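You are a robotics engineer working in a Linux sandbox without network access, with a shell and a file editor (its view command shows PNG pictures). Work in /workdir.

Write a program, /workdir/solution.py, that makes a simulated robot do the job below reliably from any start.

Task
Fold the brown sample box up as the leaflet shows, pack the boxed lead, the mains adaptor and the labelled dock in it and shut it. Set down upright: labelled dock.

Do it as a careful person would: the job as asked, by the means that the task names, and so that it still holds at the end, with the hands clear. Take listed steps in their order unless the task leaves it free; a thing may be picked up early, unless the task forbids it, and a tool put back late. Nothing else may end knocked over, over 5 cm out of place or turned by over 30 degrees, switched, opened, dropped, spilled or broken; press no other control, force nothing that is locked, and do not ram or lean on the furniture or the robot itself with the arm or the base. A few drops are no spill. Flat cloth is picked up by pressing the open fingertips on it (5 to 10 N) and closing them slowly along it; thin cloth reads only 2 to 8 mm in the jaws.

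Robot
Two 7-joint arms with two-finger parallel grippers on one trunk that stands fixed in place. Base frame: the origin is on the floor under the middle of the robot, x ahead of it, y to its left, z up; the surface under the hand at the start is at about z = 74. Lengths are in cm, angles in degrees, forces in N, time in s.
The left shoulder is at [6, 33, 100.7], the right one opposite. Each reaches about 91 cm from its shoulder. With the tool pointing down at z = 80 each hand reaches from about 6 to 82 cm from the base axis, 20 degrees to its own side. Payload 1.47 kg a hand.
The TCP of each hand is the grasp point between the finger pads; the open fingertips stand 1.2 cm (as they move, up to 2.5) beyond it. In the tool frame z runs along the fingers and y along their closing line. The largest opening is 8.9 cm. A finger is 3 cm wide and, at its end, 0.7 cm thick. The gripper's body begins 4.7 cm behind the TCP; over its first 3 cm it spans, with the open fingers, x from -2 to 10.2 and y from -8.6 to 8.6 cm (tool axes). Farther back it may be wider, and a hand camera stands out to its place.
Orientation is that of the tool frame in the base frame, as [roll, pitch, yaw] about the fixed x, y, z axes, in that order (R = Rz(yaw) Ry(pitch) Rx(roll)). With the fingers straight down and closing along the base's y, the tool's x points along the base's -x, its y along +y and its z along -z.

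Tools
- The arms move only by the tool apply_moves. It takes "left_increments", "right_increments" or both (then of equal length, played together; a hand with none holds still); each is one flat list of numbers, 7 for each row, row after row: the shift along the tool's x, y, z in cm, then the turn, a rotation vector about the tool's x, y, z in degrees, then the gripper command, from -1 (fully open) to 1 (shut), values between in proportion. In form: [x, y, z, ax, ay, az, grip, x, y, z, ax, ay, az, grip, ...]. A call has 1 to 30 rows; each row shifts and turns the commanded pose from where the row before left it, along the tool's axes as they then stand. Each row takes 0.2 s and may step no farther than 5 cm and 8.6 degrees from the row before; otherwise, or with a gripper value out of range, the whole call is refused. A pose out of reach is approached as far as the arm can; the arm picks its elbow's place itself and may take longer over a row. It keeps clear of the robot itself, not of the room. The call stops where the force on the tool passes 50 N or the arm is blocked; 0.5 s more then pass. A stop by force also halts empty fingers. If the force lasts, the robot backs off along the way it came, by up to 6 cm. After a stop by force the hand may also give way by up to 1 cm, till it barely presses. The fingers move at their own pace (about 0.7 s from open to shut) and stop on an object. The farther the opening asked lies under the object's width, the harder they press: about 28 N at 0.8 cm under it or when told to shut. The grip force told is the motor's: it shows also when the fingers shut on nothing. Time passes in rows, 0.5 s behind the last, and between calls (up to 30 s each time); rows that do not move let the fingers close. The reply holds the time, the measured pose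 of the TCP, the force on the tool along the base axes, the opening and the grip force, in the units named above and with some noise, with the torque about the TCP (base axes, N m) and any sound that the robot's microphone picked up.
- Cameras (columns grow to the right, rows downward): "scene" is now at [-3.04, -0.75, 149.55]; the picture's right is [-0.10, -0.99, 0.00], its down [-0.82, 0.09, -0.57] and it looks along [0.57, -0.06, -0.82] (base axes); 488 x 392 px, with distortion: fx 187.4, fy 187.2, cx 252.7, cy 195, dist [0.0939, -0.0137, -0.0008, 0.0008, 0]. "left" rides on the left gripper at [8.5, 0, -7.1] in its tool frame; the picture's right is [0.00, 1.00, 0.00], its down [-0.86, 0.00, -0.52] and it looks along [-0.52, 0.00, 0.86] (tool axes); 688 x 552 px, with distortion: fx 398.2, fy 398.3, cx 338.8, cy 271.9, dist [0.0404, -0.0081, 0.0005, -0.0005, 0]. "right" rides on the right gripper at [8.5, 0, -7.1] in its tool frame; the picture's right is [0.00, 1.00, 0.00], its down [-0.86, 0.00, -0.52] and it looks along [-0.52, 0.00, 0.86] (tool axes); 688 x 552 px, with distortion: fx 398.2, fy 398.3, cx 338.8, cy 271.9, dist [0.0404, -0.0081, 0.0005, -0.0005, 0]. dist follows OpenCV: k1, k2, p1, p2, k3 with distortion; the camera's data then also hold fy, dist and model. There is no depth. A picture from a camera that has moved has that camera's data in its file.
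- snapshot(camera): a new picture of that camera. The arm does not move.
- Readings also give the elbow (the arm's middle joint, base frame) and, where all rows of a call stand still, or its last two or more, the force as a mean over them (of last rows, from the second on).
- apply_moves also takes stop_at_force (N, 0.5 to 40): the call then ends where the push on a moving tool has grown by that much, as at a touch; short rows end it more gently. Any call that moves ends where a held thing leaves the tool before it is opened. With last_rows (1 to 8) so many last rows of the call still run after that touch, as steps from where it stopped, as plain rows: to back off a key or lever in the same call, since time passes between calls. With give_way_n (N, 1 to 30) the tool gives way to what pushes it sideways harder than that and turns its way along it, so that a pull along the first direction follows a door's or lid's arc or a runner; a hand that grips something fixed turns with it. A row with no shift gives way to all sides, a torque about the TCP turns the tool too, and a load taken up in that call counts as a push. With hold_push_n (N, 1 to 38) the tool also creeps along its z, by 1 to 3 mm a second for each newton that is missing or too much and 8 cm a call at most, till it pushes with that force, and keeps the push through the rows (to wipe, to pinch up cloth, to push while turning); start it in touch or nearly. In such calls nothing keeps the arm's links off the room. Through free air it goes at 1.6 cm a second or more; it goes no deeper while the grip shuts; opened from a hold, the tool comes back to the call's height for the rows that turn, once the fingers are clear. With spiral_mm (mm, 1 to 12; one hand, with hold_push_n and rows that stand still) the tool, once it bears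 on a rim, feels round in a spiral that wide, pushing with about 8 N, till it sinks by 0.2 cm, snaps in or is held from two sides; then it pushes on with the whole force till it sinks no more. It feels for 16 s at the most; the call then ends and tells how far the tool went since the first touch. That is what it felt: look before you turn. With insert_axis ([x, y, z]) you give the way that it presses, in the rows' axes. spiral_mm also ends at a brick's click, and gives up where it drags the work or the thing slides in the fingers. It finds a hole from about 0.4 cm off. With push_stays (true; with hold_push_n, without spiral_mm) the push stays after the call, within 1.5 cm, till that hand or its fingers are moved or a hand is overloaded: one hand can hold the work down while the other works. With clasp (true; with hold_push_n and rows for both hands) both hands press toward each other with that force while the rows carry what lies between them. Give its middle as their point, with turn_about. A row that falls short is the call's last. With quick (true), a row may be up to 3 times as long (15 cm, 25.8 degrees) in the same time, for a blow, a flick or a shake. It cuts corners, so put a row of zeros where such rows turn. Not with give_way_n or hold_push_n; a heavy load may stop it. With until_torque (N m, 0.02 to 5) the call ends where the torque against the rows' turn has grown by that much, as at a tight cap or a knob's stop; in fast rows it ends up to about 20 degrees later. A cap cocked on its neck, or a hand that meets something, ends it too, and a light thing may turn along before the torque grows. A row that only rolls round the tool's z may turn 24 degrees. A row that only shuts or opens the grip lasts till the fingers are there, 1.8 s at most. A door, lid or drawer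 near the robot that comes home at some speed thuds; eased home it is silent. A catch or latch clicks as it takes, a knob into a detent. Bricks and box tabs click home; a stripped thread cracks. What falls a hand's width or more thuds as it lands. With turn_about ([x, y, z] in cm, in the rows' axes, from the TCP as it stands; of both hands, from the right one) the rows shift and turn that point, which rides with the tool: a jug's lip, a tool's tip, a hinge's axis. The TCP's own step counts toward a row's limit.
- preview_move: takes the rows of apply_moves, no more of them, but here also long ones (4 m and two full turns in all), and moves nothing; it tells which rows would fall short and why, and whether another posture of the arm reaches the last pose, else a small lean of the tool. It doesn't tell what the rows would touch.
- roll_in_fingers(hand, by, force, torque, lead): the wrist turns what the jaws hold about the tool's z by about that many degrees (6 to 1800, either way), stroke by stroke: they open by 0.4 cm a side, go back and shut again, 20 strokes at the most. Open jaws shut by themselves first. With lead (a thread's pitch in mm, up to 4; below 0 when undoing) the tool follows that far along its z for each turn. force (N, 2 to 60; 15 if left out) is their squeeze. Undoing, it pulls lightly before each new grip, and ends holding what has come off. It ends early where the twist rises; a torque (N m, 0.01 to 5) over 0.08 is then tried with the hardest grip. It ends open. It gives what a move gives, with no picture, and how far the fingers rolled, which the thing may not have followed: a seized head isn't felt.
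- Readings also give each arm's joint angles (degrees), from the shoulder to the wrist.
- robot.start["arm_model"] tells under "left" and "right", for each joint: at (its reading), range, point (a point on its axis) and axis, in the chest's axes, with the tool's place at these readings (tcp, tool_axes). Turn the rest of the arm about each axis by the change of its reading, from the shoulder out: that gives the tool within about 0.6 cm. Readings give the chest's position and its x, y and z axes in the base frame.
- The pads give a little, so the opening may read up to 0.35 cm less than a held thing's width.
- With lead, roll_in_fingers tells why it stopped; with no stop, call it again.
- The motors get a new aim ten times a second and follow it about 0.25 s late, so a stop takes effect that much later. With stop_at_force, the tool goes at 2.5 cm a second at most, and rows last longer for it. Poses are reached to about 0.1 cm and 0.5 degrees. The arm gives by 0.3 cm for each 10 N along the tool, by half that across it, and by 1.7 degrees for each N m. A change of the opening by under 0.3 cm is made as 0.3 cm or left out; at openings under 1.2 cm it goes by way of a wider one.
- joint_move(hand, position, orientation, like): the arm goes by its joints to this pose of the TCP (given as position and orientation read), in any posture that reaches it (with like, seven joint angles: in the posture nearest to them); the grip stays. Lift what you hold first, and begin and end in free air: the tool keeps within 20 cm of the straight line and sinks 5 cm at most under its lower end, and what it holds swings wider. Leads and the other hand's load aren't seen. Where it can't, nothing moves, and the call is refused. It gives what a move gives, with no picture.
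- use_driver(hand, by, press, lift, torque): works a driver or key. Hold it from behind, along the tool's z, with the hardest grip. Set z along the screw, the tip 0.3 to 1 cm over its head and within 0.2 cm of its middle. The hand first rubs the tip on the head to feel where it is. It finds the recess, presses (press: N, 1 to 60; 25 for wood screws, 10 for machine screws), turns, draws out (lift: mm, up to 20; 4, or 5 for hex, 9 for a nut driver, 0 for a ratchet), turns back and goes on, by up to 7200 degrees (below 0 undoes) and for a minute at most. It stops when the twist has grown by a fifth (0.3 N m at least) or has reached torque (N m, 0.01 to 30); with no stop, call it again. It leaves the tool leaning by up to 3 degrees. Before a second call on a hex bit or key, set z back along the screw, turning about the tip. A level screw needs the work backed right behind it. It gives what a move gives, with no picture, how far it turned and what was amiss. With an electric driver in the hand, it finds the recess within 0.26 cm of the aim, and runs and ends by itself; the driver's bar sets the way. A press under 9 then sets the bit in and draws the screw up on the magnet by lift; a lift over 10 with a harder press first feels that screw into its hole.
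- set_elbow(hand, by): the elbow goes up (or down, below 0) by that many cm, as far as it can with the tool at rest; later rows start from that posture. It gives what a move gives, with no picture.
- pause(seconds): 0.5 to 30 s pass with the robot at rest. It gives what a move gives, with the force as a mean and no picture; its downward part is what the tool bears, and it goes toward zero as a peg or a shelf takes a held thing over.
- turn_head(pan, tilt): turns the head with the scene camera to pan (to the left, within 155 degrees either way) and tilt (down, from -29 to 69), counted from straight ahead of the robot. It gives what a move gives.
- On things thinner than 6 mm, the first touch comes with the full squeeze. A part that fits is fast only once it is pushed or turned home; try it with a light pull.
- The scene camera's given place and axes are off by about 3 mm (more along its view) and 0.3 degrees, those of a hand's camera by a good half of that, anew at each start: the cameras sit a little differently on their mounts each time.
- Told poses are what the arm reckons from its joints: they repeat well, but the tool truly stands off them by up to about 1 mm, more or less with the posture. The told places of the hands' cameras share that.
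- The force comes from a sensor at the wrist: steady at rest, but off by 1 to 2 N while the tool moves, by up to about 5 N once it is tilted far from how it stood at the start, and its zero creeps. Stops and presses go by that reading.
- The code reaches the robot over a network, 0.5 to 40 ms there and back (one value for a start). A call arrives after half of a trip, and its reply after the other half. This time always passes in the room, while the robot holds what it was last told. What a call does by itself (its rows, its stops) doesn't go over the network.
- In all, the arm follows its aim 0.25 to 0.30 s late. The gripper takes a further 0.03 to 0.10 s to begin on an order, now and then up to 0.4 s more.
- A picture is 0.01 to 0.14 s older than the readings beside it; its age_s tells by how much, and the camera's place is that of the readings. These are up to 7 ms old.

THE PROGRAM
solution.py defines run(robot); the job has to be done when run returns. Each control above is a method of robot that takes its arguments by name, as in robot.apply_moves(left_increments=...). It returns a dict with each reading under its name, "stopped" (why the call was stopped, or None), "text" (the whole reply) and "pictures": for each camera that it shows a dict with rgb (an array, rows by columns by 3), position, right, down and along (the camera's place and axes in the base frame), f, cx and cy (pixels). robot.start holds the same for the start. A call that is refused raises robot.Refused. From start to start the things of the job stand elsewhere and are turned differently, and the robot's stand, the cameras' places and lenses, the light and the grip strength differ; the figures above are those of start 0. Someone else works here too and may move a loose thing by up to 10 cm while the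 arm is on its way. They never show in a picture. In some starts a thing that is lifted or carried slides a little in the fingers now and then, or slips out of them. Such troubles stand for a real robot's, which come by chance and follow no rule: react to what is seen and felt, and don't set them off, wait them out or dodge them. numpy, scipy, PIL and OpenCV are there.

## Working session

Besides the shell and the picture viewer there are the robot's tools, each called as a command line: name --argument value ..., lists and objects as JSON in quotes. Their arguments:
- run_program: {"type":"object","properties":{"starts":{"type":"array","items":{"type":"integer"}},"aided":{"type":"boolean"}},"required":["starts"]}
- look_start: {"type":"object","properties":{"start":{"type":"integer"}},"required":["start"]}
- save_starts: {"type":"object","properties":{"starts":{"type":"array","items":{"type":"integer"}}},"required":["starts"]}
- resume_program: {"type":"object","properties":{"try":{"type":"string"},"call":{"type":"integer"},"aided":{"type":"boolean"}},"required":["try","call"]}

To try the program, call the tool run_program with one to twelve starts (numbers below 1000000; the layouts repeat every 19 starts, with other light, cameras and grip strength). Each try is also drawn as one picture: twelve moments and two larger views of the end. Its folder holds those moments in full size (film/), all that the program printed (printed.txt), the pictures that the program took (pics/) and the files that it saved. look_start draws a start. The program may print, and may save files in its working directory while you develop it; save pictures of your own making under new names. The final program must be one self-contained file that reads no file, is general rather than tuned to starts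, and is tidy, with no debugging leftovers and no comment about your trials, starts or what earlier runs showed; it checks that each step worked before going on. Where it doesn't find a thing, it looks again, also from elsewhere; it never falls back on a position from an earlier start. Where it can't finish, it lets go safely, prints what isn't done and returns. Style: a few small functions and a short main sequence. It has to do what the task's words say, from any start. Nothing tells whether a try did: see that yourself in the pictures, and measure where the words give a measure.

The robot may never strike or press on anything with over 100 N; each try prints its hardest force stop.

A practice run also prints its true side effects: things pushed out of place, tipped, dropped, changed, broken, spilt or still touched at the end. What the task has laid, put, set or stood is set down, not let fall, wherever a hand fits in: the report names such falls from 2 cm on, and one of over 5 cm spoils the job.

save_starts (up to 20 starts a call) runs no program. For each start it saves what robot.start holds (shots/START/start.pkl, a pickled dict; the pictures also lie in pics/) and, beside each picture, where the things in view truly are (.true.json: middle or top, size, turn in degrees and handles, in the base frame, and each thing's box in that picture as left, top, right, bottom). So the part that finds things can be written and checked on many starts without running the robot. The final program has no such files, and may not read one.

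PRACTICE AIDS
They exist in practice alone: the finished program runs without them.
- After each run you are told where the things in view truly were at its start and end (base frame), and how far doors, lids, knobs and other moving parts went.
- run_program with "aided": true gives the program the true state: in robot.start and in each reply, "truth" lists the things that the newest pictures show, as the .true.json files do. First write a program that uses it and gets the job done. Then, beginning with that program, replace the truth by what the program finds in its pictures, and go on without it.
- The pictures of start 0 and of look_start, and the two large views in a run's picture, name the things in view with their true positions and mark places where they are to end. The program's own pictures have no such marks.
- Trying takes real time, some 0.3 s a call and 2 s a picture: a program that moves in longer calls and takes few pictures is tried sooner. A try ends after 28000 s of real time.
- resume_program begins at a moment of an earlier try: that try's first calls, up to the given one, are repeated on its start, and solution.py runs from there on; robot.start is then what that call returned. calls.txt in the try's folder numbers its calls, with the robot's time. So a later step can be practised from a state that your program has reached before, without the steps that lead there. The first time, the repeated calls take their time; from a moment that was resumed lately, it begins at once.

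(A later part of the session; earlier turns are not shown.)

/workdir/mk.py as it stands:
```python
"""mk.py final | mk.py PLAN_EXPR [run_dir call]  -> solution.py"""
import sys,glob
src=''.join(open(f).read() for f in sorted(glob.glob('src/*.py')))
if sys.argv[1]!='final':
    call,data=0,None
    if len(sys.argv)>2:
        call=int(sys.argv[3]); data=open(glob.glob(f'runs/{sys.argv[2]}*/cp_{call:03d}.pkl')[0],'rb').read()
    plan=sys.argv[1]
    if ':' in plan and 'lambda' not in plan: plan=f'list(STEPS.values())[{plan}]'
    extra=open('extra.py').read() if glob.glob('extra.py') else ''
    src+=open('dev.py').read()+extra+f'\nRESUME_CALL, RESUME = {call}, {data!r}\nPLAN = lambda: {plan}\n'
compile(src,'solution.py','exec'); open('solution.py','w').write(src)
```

run_program --starts '[143,124,144,150,160]' --aided true

```text
start 143: the program ran to its end; ended at 1260 s after 547 calls; force stops 0; side effects: none; picture: runs/090_start143/film.png
truly, at the start (base frame, cm): brown sample box middle [57.1, 26.4, 74.1], turned -20.0 degrees; boxed lead middle [58.2, -38.2, 75.4], turned -167.0 degrees; brown sample box inside top [57.1, 26.5, 74.3], turned -20.0 degrees; mains adaptor middle [56.7, -30.2, 75.7], turned -172.0 degrees; labelled dock middle [55.1, -21.8, 76.8], turned -165.0 degrees; brown sample box left front ear middle [39.7, 20.8, 74.1], turned to -0.0 degrees (shut 90.0, open 0.0); brown sample box front wall middle [52.9, 15.3, 74.1], turned to -0.0 degrees (shut 90.0, open 0.0); brown sample box wall top middle [51.7, 12.0, 74.1], turned to 0.0 degrees (shut 90.0, open 0.0); brown sample box inner wall middle [50.5, 8.8, 74.1], turned to 0.0 degrees (shut 90.0, open 0.0); brown sample box left side middle [43.6, 31.3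, 74.1], turned to 0.0 degrees (shut 90.0, open 0.0); yellow tray middle [56.7, -30.2, 74.6], turned -169.0 degrees; brown sample box right front ear middle [66.5, 10.8, 74.1], turned to -0.0 degrees (shut 90.0, open 0.0); brown sample box left back ear middle [47.6, 41.9, 74.1], turned to 0.0 degrees (shut 90.0, open 0.0); brown sample box back wall middle [61.2, 37.4, 74.1], turned to -0.0 degrees (shut 90.0, open 0.0); brown sample box right side middle [70.5, 21.4, 74.1], turned to 0.0 degrees (shut 90.0, open 0.0); brown sample box right back ear middle [74.4, 31.9, 74.1], turned to 0.0 degrees (shut 90.0, open 0.0)
truly, at the end (base frame, cm): brown sample box middle [52.7, 2.1, 74.1], turned 1.0 degrees; brown sample box inside top [52.7, 2.3, 74.3], turned 1.0 degrees; mains adaptor middle [49.1, -2.2, 75.6], turned -90.0 degrees; labelled dock middle [49.0, 5.5, 76.7], turned -178.0 degrees; yellow tray middle [56.7, -30.2, 74.6], turned -169.0 degrees; brown sample box wall top middle [52.8, -6.3, 80.4], turned to 93.6 degrees (shut 90.0, open 0.0); brown sample box front wall middle [52.8, -6.6, 77.3], turned to 89.6 degrees (shut 90.0, open 0.0); brown sample box inner wall middle [52.8, -5.9, 77.3], turned to 86.4 degrees (shut 90.0, open 0.0); brown sample box lid middle [52.7, 2.8, 80.1], turned to 94.1 degrees (shut 90.0, open 0.0); brown sample box right lid wing middle [63.3, 2.7, 77.7], turned to 90.6 degrees (shut 90.0, open 0.0); brown sample box right side middle [63.8, 2.3, 77.3], turned to 89.7 degrees (shut 90.0, open 0.0); brown sample box left lid wing middle [42.0, 2.3, 77.7], turned to 90.4 degrees (shut 90.0, open 0.0); brown sample box left side middle [41.5, 1.9, 77.3], turned to 90.4 degrees (shut 90.0, open 0.0)
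truly, parts that move: brown sample box left front ear turns from 90 (shut) to 0 (open) degrees: -0 at the start, -49.5 to 145.4 on the way, 89.6 at the end; brown sample box front wall turns from 90 (shut) to 0 (open) degrees: -0 at the start, -1 to 90.5 on the way, 89.6 at the end; brown sample box wall top turns from 90 (shut) to 0 (open) degrees: 0 at the start, -0.1 to 97.4 on the way, 93.6 at the end; brown sample box inner wall turns from 90 (shut) to 0 (open) degrees: 0 at the start, 0 to 109.8 on the way, 86.4 at the end; brown sample box left side turns from 90 (shut) to 0 (open) degrees: 0 at the start, 0 to 152.4 on the way, 90.4 at the end; brown sample box right front ear turns from 90 (shut) to 0 (open) degrees: -0 at the start, -27.9 to 145.3 on the way, 89.6 at the end; brown sample box left back ear turns from 90 (shut) to 0 (open) degrees: 0 at the start, -49.4 to 141.5 on the way, 89.5 at the end; brown sample box back wall turns from 90 (shut) to 0 (open) degrees: -0 at the start, -3 to 90.4 on the way, 88.1 at the end
DONE
t=1260 calls=547 (52.4,2.2,-89.0) err(-0.3,0.1,-0.0) tilt 0/0 fr=88/90 to=89/94 in=90/86 ba=89/88 li=91/94 fl=87/85 s+=89/90 w+=91/91 e++=86/90 e-+=87/90 s-=90/90 w-=91/90 e+-=85/90 e--=85/90

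start 124: the program ran to its end; ended at 1234 s after 539 calls; force stops 0; side effects: none; picture: runs/090_start124/film.png
truly, at the start (base frame, cm): brown sample box middle [57.1, 26.4, 74.1], turned -20.0 degrees; boxed lead middle [58.2, -38.2, 75.4], turned -167.0 degrees; brown sample box inside top [57.1, 26.5, 74.3], turned -20.0 degrees; mains adaptor middle [56.7, -30.2, 75.7], turned -172.0 degrees; labelled dock middle [55.1, -21.8, 76.8], turned -165.0 degrees; brown sample box left front ear middle [39.7, 20.8, 74.1], turned to -0.0 degrees (shut 90.0, open 0.0); brown sample box left side middle [43.6, 31.3, 74.1], turned to 0.0 degrees (shut 90.0, open 0.0); brown sample box front wall middle [52.9, 15.3, 74.1], turned to -0.0 degrees (shut 90.0, open 0.0); brown sample box wall top middle [51.7, 12.0, 74.1], turned to 0.0 degrees (shut 90.0, open 0.0); brown sample box inner wall middle [50.5, 8.8, 74.1], turned to 0.0 degrees (shut 90.0, open 0.0); yellow tray middle [56.7, -30.2, 74.6], turned -169.0 degrees; brown sample box left back ear middle [47.6, 41.9, 74.1], turned to 0.0 degrees (shut 90.0, open 0.0); brown sample box back wall middle [61.2, 37.4, 74.1], turned to -0.0 degrees (shut 90.0, open 0.0); brown sample box right front ear middle [66.5, 10.8, 74.1], turned to -0.0 degrees (shut 90.0, open 0.0); brown sample box right side middle [70.5, 21.4, 74.1], turned to 0.0 degrees (shut 90.0, open 0.0); brown sample box right back ear middle [74.4, 31.9, 74.1], turned to 0.0 degrees (shut 90.0, open 0.0)
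truly, at the end (base frame, cm): brown sample box middle [52.2, 2.1, 74.1], turned 1.0 degrees; boxed lead middle [55.9, 1.9, 75.3], turned -89.0 degrees; brown sample box inside top [52.2, 2.3, 74.3], turned 1.0 degrees; mains adaptor middle [48.5, -2.3, 75.6], turned -90.0 degrees; labelled dock middle [48.2, 5.2, 76.7], turned -178.0 degrees; yellow tray middle [56.7, -30.2, 74.6], turned -169.0 degrees; brown sample box wall top middle [52.3, -6.3, 80.4], turned to 93.3 degrees (shut 90.0, open 0.0); brown sample box front wall middle [52.4, -6.6, 77.3], turned to 89.6 degrees (shut 90.0, open 0.0); brown sample box inner wall middle [52.3, -5.9, 77.3], turned to 86.9 degrees (shut 90.0, open 0.0); brown sample box lid middle [52.1, 2.8, 80.1], turned to 94.2 degrees (shut 90.0, open 0.0); brown sample box right side middle [63.3, 2.3, 77.3], turned to 89.7 degrees (shut 90.0, open 0.0); brown sample box left side middle [41.0, 1.8, 77.3], turned to 90.3 degrees (shut 90.0, open 0.0)
truly, parts that move: brown sample box left front ear turns from 90 (shut) to 0 (open) degrees: -0 at the start, -35.5 to 141.6 on the way, 89.6 at the end; brown sample box left side turns from 90 (shut) to 0 (open) degrees: 0 at the start, 0 to 148.9 on the way, 90.3 at the end; brown sample box front wall turns from 90 (shut) to 0 (open) degrees: -0 at the start, -6.8 to 91 on the way, 89.6 at the end; brown sample box wall top turns from 90 (shut) to 0 (open) degrees: 0 at the start, -0.1 to 93.5 on the way, 93.3 at the end; brown sample box inner wall turns from 90 (shut) to 0 (open) degrees: 0 at the start, 0 to 119.9 on the way, 86.9 at the end; brown sample box left back ear turns from 90 (shut) to 0 (open) degrees: 0 at the start, -35.4 to 145.6 on the way, 89.5 at the end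; brown sample box back wall turns from 90 (shut) to 0 (open) degrees: -0 at the start, -1.8 to 90.4 on the way, 88.1 at the end; brown sample box right front ear turns from 90 (shut) to 0 (open) degrees: -0 at the start, -27 to 143.2 on the way, 89.6 at the end
DONE
t=1234 calls=539 (52.2,2.1,-88.5) err(-0.0,0.0,0.5) tilt 0/0 fr=90/90 to=90/93 in=90/87 ba=88/88 li=91/94 fl=87/85 s+=90/90 w+=91/90 e++=82/90 e-+=87/90 s-=90/90 w-=92/91 e+-=86/90 e--=86/90

start 144: the program ran to its end; ended at 1289 s after 568 calls; force stops 0; side effects: none; picture: runs/090_start144/film.png
truly, at the start (base frame, cm): brown sample box middle [59.5, 28.0, 74.1], turned 142.0 degrees; boxed lead middle [65.7, -38.3, 75.4], turned -175.0 degrees; brown sample box inside top [59.4, 27.9, 74.3], turned 142.0 degrees; mains adaptor middle [65.3, -30.1, 75.7], turned 180.0 degrees; labelled dock middle [64.9, -21.6, 76.8], turned -173.0 degrees; brown sample box lid middle [45.4, 9.7, 74.1], turned to -0.0 degrees (shut 90.0, open 0.0); brown sample box back wall middle [52.3, 18.7, 74.1], turned to -0.0 degrees (shut 90.0, open 0.0); brown sample box right lid wing middle [34.8, 17.4, 74.1], turned to 0.0 degrees (shut 90.0, open 0.0); brown sample box right back ear middle [41.3, 27.8, 74.1], turned to 0.0 degrees (shut 90.0, open 0.0); brown sample box lid flap middle [38.8, 1.1, 74.1], turned to -0.0 degrees (shut 90.0, open 0.0); brown sample box left lid wing middle [55.6, 1.4, 74.1], turned to 0.0 degrees (shut 90.0, open 0.0); brown sample box left back ear middle [64.0, 10.4, 74.1], turned to 0.0 degrees (shut 90.0, open 0.0); brown sample box right side middle [48.2, 36.8, 74.1], turned to 0.0 degrees (shut 90.0, open 0.0); brown sample box left side middle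 [70.9, 19.3, 74.1], turned to 0.0 degrees (shut 90.0, open 0.0); yellow tray middle [65.3, -30.1, 74.6], turned -177.0 degrees; brown sample box front wall middle [66.7, 37.4, 74.1], turned to -0.0 degrees (shut 90.0, open 0.0)
truly, at the end (base frame, cm): yellow tray middle [65.3, -30.1, 74.6], turned -177.0 degrees; brown sample box wall top middle [53.0, 25.5, 80.4], turned to 92.8 degrees (shut 90.0, open 0.0); brown sample box front wall middle [53.0, 25.8, 77.3], turned to 89.6 degrees (shut 90.0, open 0.0); brown sample box inner wall middle [53.0, 25.2, 77.3], turned to 87.1 degrees (shut 90.0, open 0.0); brown sample box lid flap middle [53.0, 24.7, 77.2], turned to 85.5 degrees (shut 90.0, open 0.0)
truly, parts that move: brown sample box lid turns from 90 (shut) to 0 (open) degrees: -0 at the start, -1.5 to 93.8 on the way, 93.7 at the end; brown sample box back wall turns from 90 (shut) to 0 (open) degrees: -0 at the start, -4.4 to 90.5 on the way, 88.1 at the end; brown sample box right lid wing turns from 90 (shut) to 0 (open) degrees: 0 at the start, 0 to 152.4 on the way, 89.4 at the end; brown sample box right back ear turns from 90 (shut) to 0 (open) degrees: 0 at the start, -30 to 143.8 on the way, 89.5 at the end; brown sample box lid flap turns from 90 (shut) to 0 (open) degrees: -0 at the start, -0 to 114.9 on the way, 85.5 at the end; brown sample box left lid wing turns from 90 (shut) to 0 (open) degrees: 0 at the start, 0 to 155.3 on the way, 91.2 at the end; brown sample box left back ear turns from 90 (shut) to 0 (open) degrees: 0 at the start, -27.9 to 141.5 on the way, 89.5 at the end; brown sample box right side turns from 90 (shut) to 0 (open) degrees: 0 at the start, 0 to 147.6 on the way, 90.2 at the end
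DONE
t=1289 calls=568 (52.8,17.2,89.1) err(-0.1,0.0,0.1) tilt 0/0 fr=90/90 to=90/93 in=90/87 ba=88/88 li=91/94 fl=87/86 s+=88/90 w+=91/89 e++=86/90 e-+=86/90 s-=90/90 w-=92/91 e+-=87/90 e--=87/90

start 150: the program ran to its end; ended at 1070 s after 459 calls; force stops 0; side effects: none; picture: runs/090_start150/film.png
truly, at the start (base frame, cm): brown sample box middle [42.6, 20.1, 74.1], turned 165.0 degrees; boxed lead middle [56.4, -36.0, 75.4], turned -111.0 degrees; brown sample box inside top [42.5, 20.0, 74.3], turned 165.0 degrees; mains adaptor middle [48.8, -32.9, 75.7], turned -116.0 degrees; labelled dock middle [40.9, -29.6, 76.8], turned -109.0 degrees; yellow tray middle [48.8, -32.9, 74.6], turned -113.0 degrees; brown sample box lid flap middle [33.9, -12.7, 74.1], turned to -0.0 degrees (shut 90.0, open 0.0); brown sample box left lid wing middle [49.3, -5.9, 74.1], turned to 0.0 degrees (shut 90.0, open 0.0); brown sample box back wall middle [39.5, 8.7, 74.1], turned to -0.0 degrees (shut 90.0, open 0.0); brown sample box lid middle [36.6, -2.2, 74.1], turned to -0.0 degrees (shut 90.0, open 0.0); brown sample box right back ear middle [25.9, 12.9, 74.1], turned to 0.0 degrees (shut 90.0, open 0.0); brown sample box right side middle [28.7, 23.8, 74.1], turned to 0.0 degrees (shut 90.0, open 0.0); brown sample box left back ear middle [53.5, 5.6, 74.1], turned to 0.0 degrees (shut 90.0, open 0.0); brown sample box right lid wing middle [23.8, 0.8, 74.1], turned to 0.0 degrees (shut 90.0, open 0.0); brown sample box left side middle [56.4, 16.5, 74.1], turned to 0.0 degrees (shut 90.0, open 0.0); brown sample box front wall middle [45.6, 31.6, 74.1], turned to -0.0 degrees (shut 90.0, open 0.0)
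truly, at the end (base frame, cm): yellow tray middle [48.8, -32.9, 74.6], turned -113.0 degrees; brown sample box wall top middle [43.4, 29.4, 80.4], turned to 94.0 degrees (shut 90.0, open 0.0); brown sample box front wall middle [43.4, 29.7, 77.3], turned to 89.6 degrees (shut 90.0, open 0.0); polishing cloth middle [79.4, -42.8, 76.2], its own corners [[79.2, -40.5, 74.3], [69.8, -43.6, 74.1], [81.6, -39.5, 79.1], [90.9, -44.0, 74.1]], 19% lying open; brown sample box inner wall middle [43.4, 29.0, 77.3], turned to 86.4 degrees (shut 90.0, open 0.0); brown sample box lid flap middle [43.4, 28.6, 77.1], turned to 84.7 degrees (shut 90.0, open 0.0); brown sample box lid middle [43.4, 20.3, 80.1], turned to 94.0 degrees (shut 90.0, open 0.0); grey t-shirt middle [77.8, 56.6, 78.4], its own corners (two of the hem, then the upper outer ends) [[78.5, 47.3, 74.3], [75.9, 57.7, 74.2], [90.2, 48.6, 75.2], [71.8, 49.8, 74.1]], the middle of its top edge [80.9, 67.6, 74.4], 12% lying open; box leaflet middle [84.1, -3.6, 87.3], turned -89.0 degrees
truly, parts that move: brown sample box lid flap turns from 90 (shut) to 0 (open) degrees: -0 at the start, -0 to 113.8 on the way, 84.7 at the end; brown sample box left lid wing turns from 90 (shut) to 0 (open) degrees: 0 at the start, 0 to 156 on the way, 91.6 at the end; brown sample box back wall turns from 90 (shut) to 0 (open) degrees: -0 at the start, -2 to 90.5 on the way, 88.1 at the end; brown sample box lid turns from 90 (shut) to 0 (open) degrees: -0 at the start, -1.3 to 94.1 on the way, 94 at the end; brown sample box right back ear turns from 90 (shut) to 0 (open) degrees: 0 at the start, -44.8 to 144.2 on the way, 89.5 at the end; brown sample box right side turns from 90 (shut) to 0 (open) degrees: 0 at the start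, 0 to 151.2 on the way, 89.7 at the end; brown sample box left back ear turns from 90 (shut) to 0 (open) degrees: 0 at the start, -31.7 to 142.8 on the way, 89.5 at the end; brown sample box right lid wing turns from 90 (shut) to 0 (open) degrees: 0 at the start, 0 to 154.3 on the way, 90.7 at the end
DONE
t=1070 calls=459 (43.4,21.0,90.1) err(0.0,0.0,0.1) tilt 0/0 fr=89/90 to=90/94 in=90/86 ba=88/88 li=91/94 fl=87/85 s+=90/90 w+=91/91 e++=86/90 e-+=86/90 s-=90/90 w-=92/92 e+-=86/90 e--=87/90

start 160: the program ran to its end; ended at 1243 s after 542 calls; force stops 0; side effects: none; picture: runs/090_start160/film.png
truly, at the start (base frame, cm): brown sample box middle [35.4, 20.0, 74.1], turned 179.0 degrees; boxed lead middle [29.3, -26.8, 75.4], turned 2.0 degrees; brown sample box inside top [35.4, 19.8, 74.3], turned 179.0 degrees; mains adaptor middle [29.3, -35.0, 75.7], turned -3.0 degrees; labelled dock middle [29.3, -43.5, 76.8], turned 4.0 degrees; yellow tray middle [29.3, -35.0, 74.6], turned 0.0 degrees; brown sample box lid flap middle [34.5, -14.0, 74.1], turned to -0.0 degrees (shut 90.0, open 0.0); brown sample box back wall middle [35.1, 8.2, 74.1], turned to -0.0 degrees (shut 90.0, open 0.0); brown sample box left back ear middle [49.4, 8.4, 74.1], turned to 0.0 degrees (shut 90.0, open 0.0); brown sample box lid middle [34.8, -3.1, 74.1], turned to 0.0 degrees (shut 90.0, open 0.0); brown sample box left lid wing middle [47.9, -3.9, 74.1], turned to 0.0 degrees (shut 90.0, open 0.0); brown sample box left side middle [49.7, 19.6, 74.1], turned to 0.0 degrees (shut 90.0, open 0.0); brown sample box right back ear middle [20.8, 9.1, 74.1], turned to 0.0 degrees (shut 90.0, open 0.0); brown sample box right lid wing middle [21.6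, -3.2, 74.1], turned to 0.0 degrees (shut 90.0, open 0.0); brown sample box right side middle [21.1, 20.4, 74.1], turned to -0.0 degrees (shut 90.0, open 0.0); polishing cloth middle [74.4, -42.8, 76.2], its own corners [[74.2, -40.4, 74.3], [64.8, -43.6, 74.1], [76.6, -39.5, 79.1], [85.9, -44.0, 74.1]], 19% lying open
truly, at the end (base frame, cm): polishing cloth middle [74.4, -42.8, 76.2], its own corners [[74.2, -40.4, 74.3], [64.8, -43.6, 74.1], [76.6, -39.5, 79.1], [85.9, -44.0, 74.1]], 19% lying open; brown sample box wall top middle [43.2, 29.8, 80.4], turned to 94.1 degrees (shut 90.0, open 0.0); yellow tray middle [29.2, -35.0, 74.6], turned 0.0 degrees; brown sample box front wall middle [43.2, 30.1, 77.3], turned to 89.6 degrees (shut 90.0, open 0.0); brown sample box inner wall middle [43.2, 29.4, 77.3], turned to 86.3 degrees (shut 90.0, open 0.0); brown sample box lid flap middle [43.2, 29.0, 77.2], turned to 84.9 degrees (shut 90.0, open 0.0); grey t-shirt middle [72.7, 56.7, 78.4], its own corners (two of the hem, then the upper outer ends) [[73.5, 47.3, 74.3], [70.9, 57.7, 74.2], [85.2, 48.6, 75.2], [66.8, 49.9, 74.1]], the middle of its top edge [75.9, 67.6, 74.4], 12% lying open; box leaflet middle [81.4, -4.2, 87.3], turned -73.0 degrees; brown sample box lid middle [43.1, 20.7, 80.2], turned to 93.9 degrees (shut 90.0, open 0.0); brown sample box right side middle [32.0, 21.5, 77.3], turned to 89.8 degrees (shut 90.0, open 0.0); brown sample box right lid wing middle [32.4, 21.1, 77.7], turned to 89.8 degrees (shut 90.0, open 0.0)
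truly, parts that move: brown sample box lid flap turns from 90 (shut) to 0 (open) degrees: -0 at the start, -0 to 114.8 on the way, 84.9 at the end; brown sample box back wall turns from 90 (shut) to 0 (open) degrees: -0 at the start, -5.2 to 90.4 on the way, 88.1 at the end; brown sample box left back ear turns from 90 (shut) to 0 (open) degrees: 0 at the start, -29.9 to 144.9 on the way, 89.5 at the end; brown sample box lid turns from 90 (shut) to 0 (open) degrees: 0 at the start, -1.7 to 93.9 on the way, 93.9 at the end; brown sample box left lid wing turns from 90 (shut) to 0 (open) degrees: 0 at the start, 0 to 155.5 on the way, 91.2 at the end; brown sample box left side turns from 90 (shut) to 0 (open) degrees: 0 at the start, 0 to 147.6 on the way, 89.7 at the end; brown sample box right back ear turns from 90 (shut) to 0 (open) degrees: 0 at the start, -51.1 to 145.5 on the way, 89.5 at the end; brown sample box right lid wing turns from 90 (shut) to 0 (open) degrees: 0 at the start, 0 to 152.9 on the way, 89.8 at the end
DONE
t=1243 calls=542 (43.2,21.4,89.4) err(0.1,0.0,-0.6) tilt 0/0 fr=89/90 to=90/94 in=90/86 ba=88/88 li=91/94 fl=87/85 s+=90/90 w+=90/90 e++=86/90 e-+=87/90 s-=90/90 w-=92/91 e+-=86/90 e--=87/90
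```

```bash
cd /workdir && for f in runs/090*/log.txt; do grep "press<pin<seat_wall_top" $f | awk -v n="$(echo $f | cut -c6-17)" '{ $3="";$4=""; printf "%s", (NR==1? n " ":"| ") $0 } END {print ""}' | sed 's/w0.0\/[0-9]*//g; s/  */ /g' | cut -c1-330; done; grep -h push_from_edge runs/090_start14[34]/log.txt | cut -c1-170
python3 mk.py final && cp solution.py final_091.py && cp -r src src_091 && grep -n -i -E "truth|pickle|open\(|import |debug|todo" solution.py; python3 -m pyflakes solution.py 2>&1 | head; wc -l solution.py
```

```text
090_start124 290 671s r[55.5 13.6 83.7] F[ 0.1 0.7 -0.2] | 291 675s r[55.6 13.8 83. ] F[-9.5 -6.7 29.8] {to=90 s+=89 s-=89 e+-=90}| 528 1208s r[46.1 -6. 83.7] F[ 0. 1.5 -0.3] | 529 1211s r[46.2 -5.8 83. ] F[-12.3 -5.5 31.8] {to=94 in=87 fl=85}
090_start143 296 700s r[55.4 13.6 83.6] F[0.1 0.2 0.1] | 297 704s r[55.5 13.9 82.9] F[-9.6 -6.8 29.8] {to=94 in=85 e++=90}| 535 1232s r[46.6 -5.9 83.7] F[ 0.6 -0.1 0.5] | 536 1236s r[46.9 -5.6 82.9] F[-9.1 -6.2 30.9] {to=94 in=86 fl=85}
090_start144 312 712s l[55.5 33.8 83.7] F[0. 0.2 0.6] | 313 716s l[55.8 33.7 83. ] F[-12.2 -0.7 31.8] {to=90 in=89 s+=89 s-=89}| 557 1262s l[47.3 25.3 83.7] F[-0.3 -0.4 0.5] | 558 1266s l[47.4 25.1 83. ] F[-13.5 1.8 32.2] {to=93 in=87 fl=85}
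090_start150 215 519s l[49.1 33.5 83.7] F[0.9 0.1 0.5] | 216 522s l[49.2 33.7 82.9] F[-10.3 -2. 32. ] {to=95 in=84 ba=-2}| 452 1058s l[43.3 28.9 83.7] F[ 1.2 -0.5 0.8] | 453 1062s l[43.4 28.8 82.9] F[-13.4 0.3 32.8] {to=94 in=86 fl=85}
090_start160 295 691s l[44.9 33.7 83.7] F[0.1 0. 0.5] | 296 695s l[45.2 33.6 82.9] F[-12. -0.2 31.8] {to=95 in=85}| 535 1232s l[43.1 29.4 83.7] F[ 0. -0.2 0.2] | 536 1236s l[43.2 29.3 82.9] F[-14.6 0.6 32.5] {to=94 in=86 fl=85}
539 1242s apply  travel<straddle<push_from_edge r[31.9  1.7 84.9] F[ 0.4 -0.2  0.3] w7.0/0 q[ 53   3   0 134   0  43  52] e[ 10.2 -27.4 129.6]   
540 1245s apply  straddle<push_from_edge<shut r[32.   1.7 78.4] F[0.3 0.2 0.2] w7.0/0   
541 1251s apply  push_from_edge<shut r[38.4  1.7 78.3] F[ 0.6 -0.2  0.3] w7.0/0 {li=94 s-=90 box[52.7  2.1 74.1  1.   0. ] adaptor[ 49.1  -2.2  75.6 -90.    0. ] dock[  4
560 1271s apply  travel<straddle<push_from_edge l[32.6 17.7 85. ] F[-0.2 -0.2  0.7] w7.0/0 q[  3 -23  28 159  16  43  16] e[ -1.4  31.  129.5]   
561 1275s apply  straddle<push_from_edge<shut l[32.7 17.6 78.4] F[-0.1 -0.3  0.5] w7.0/0   
562 1280s apply  push_from_edge<shut l[38.7 17.7 78.5] F[ 0.1 -0.2  0.6] w7.0/0 {box[ 52.9  17.2  74.1 179.    0. ] lead[ 56.9  17.8  75.3 -90.    0. ] adaptor[ 49.6  21.
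6:import contextlib
7:import re
9:import cv2
10:import numpy as np
11:from scipy.spatial.transform import Rotation
python3.13: No module named pyflakes
1240 solution.py
```

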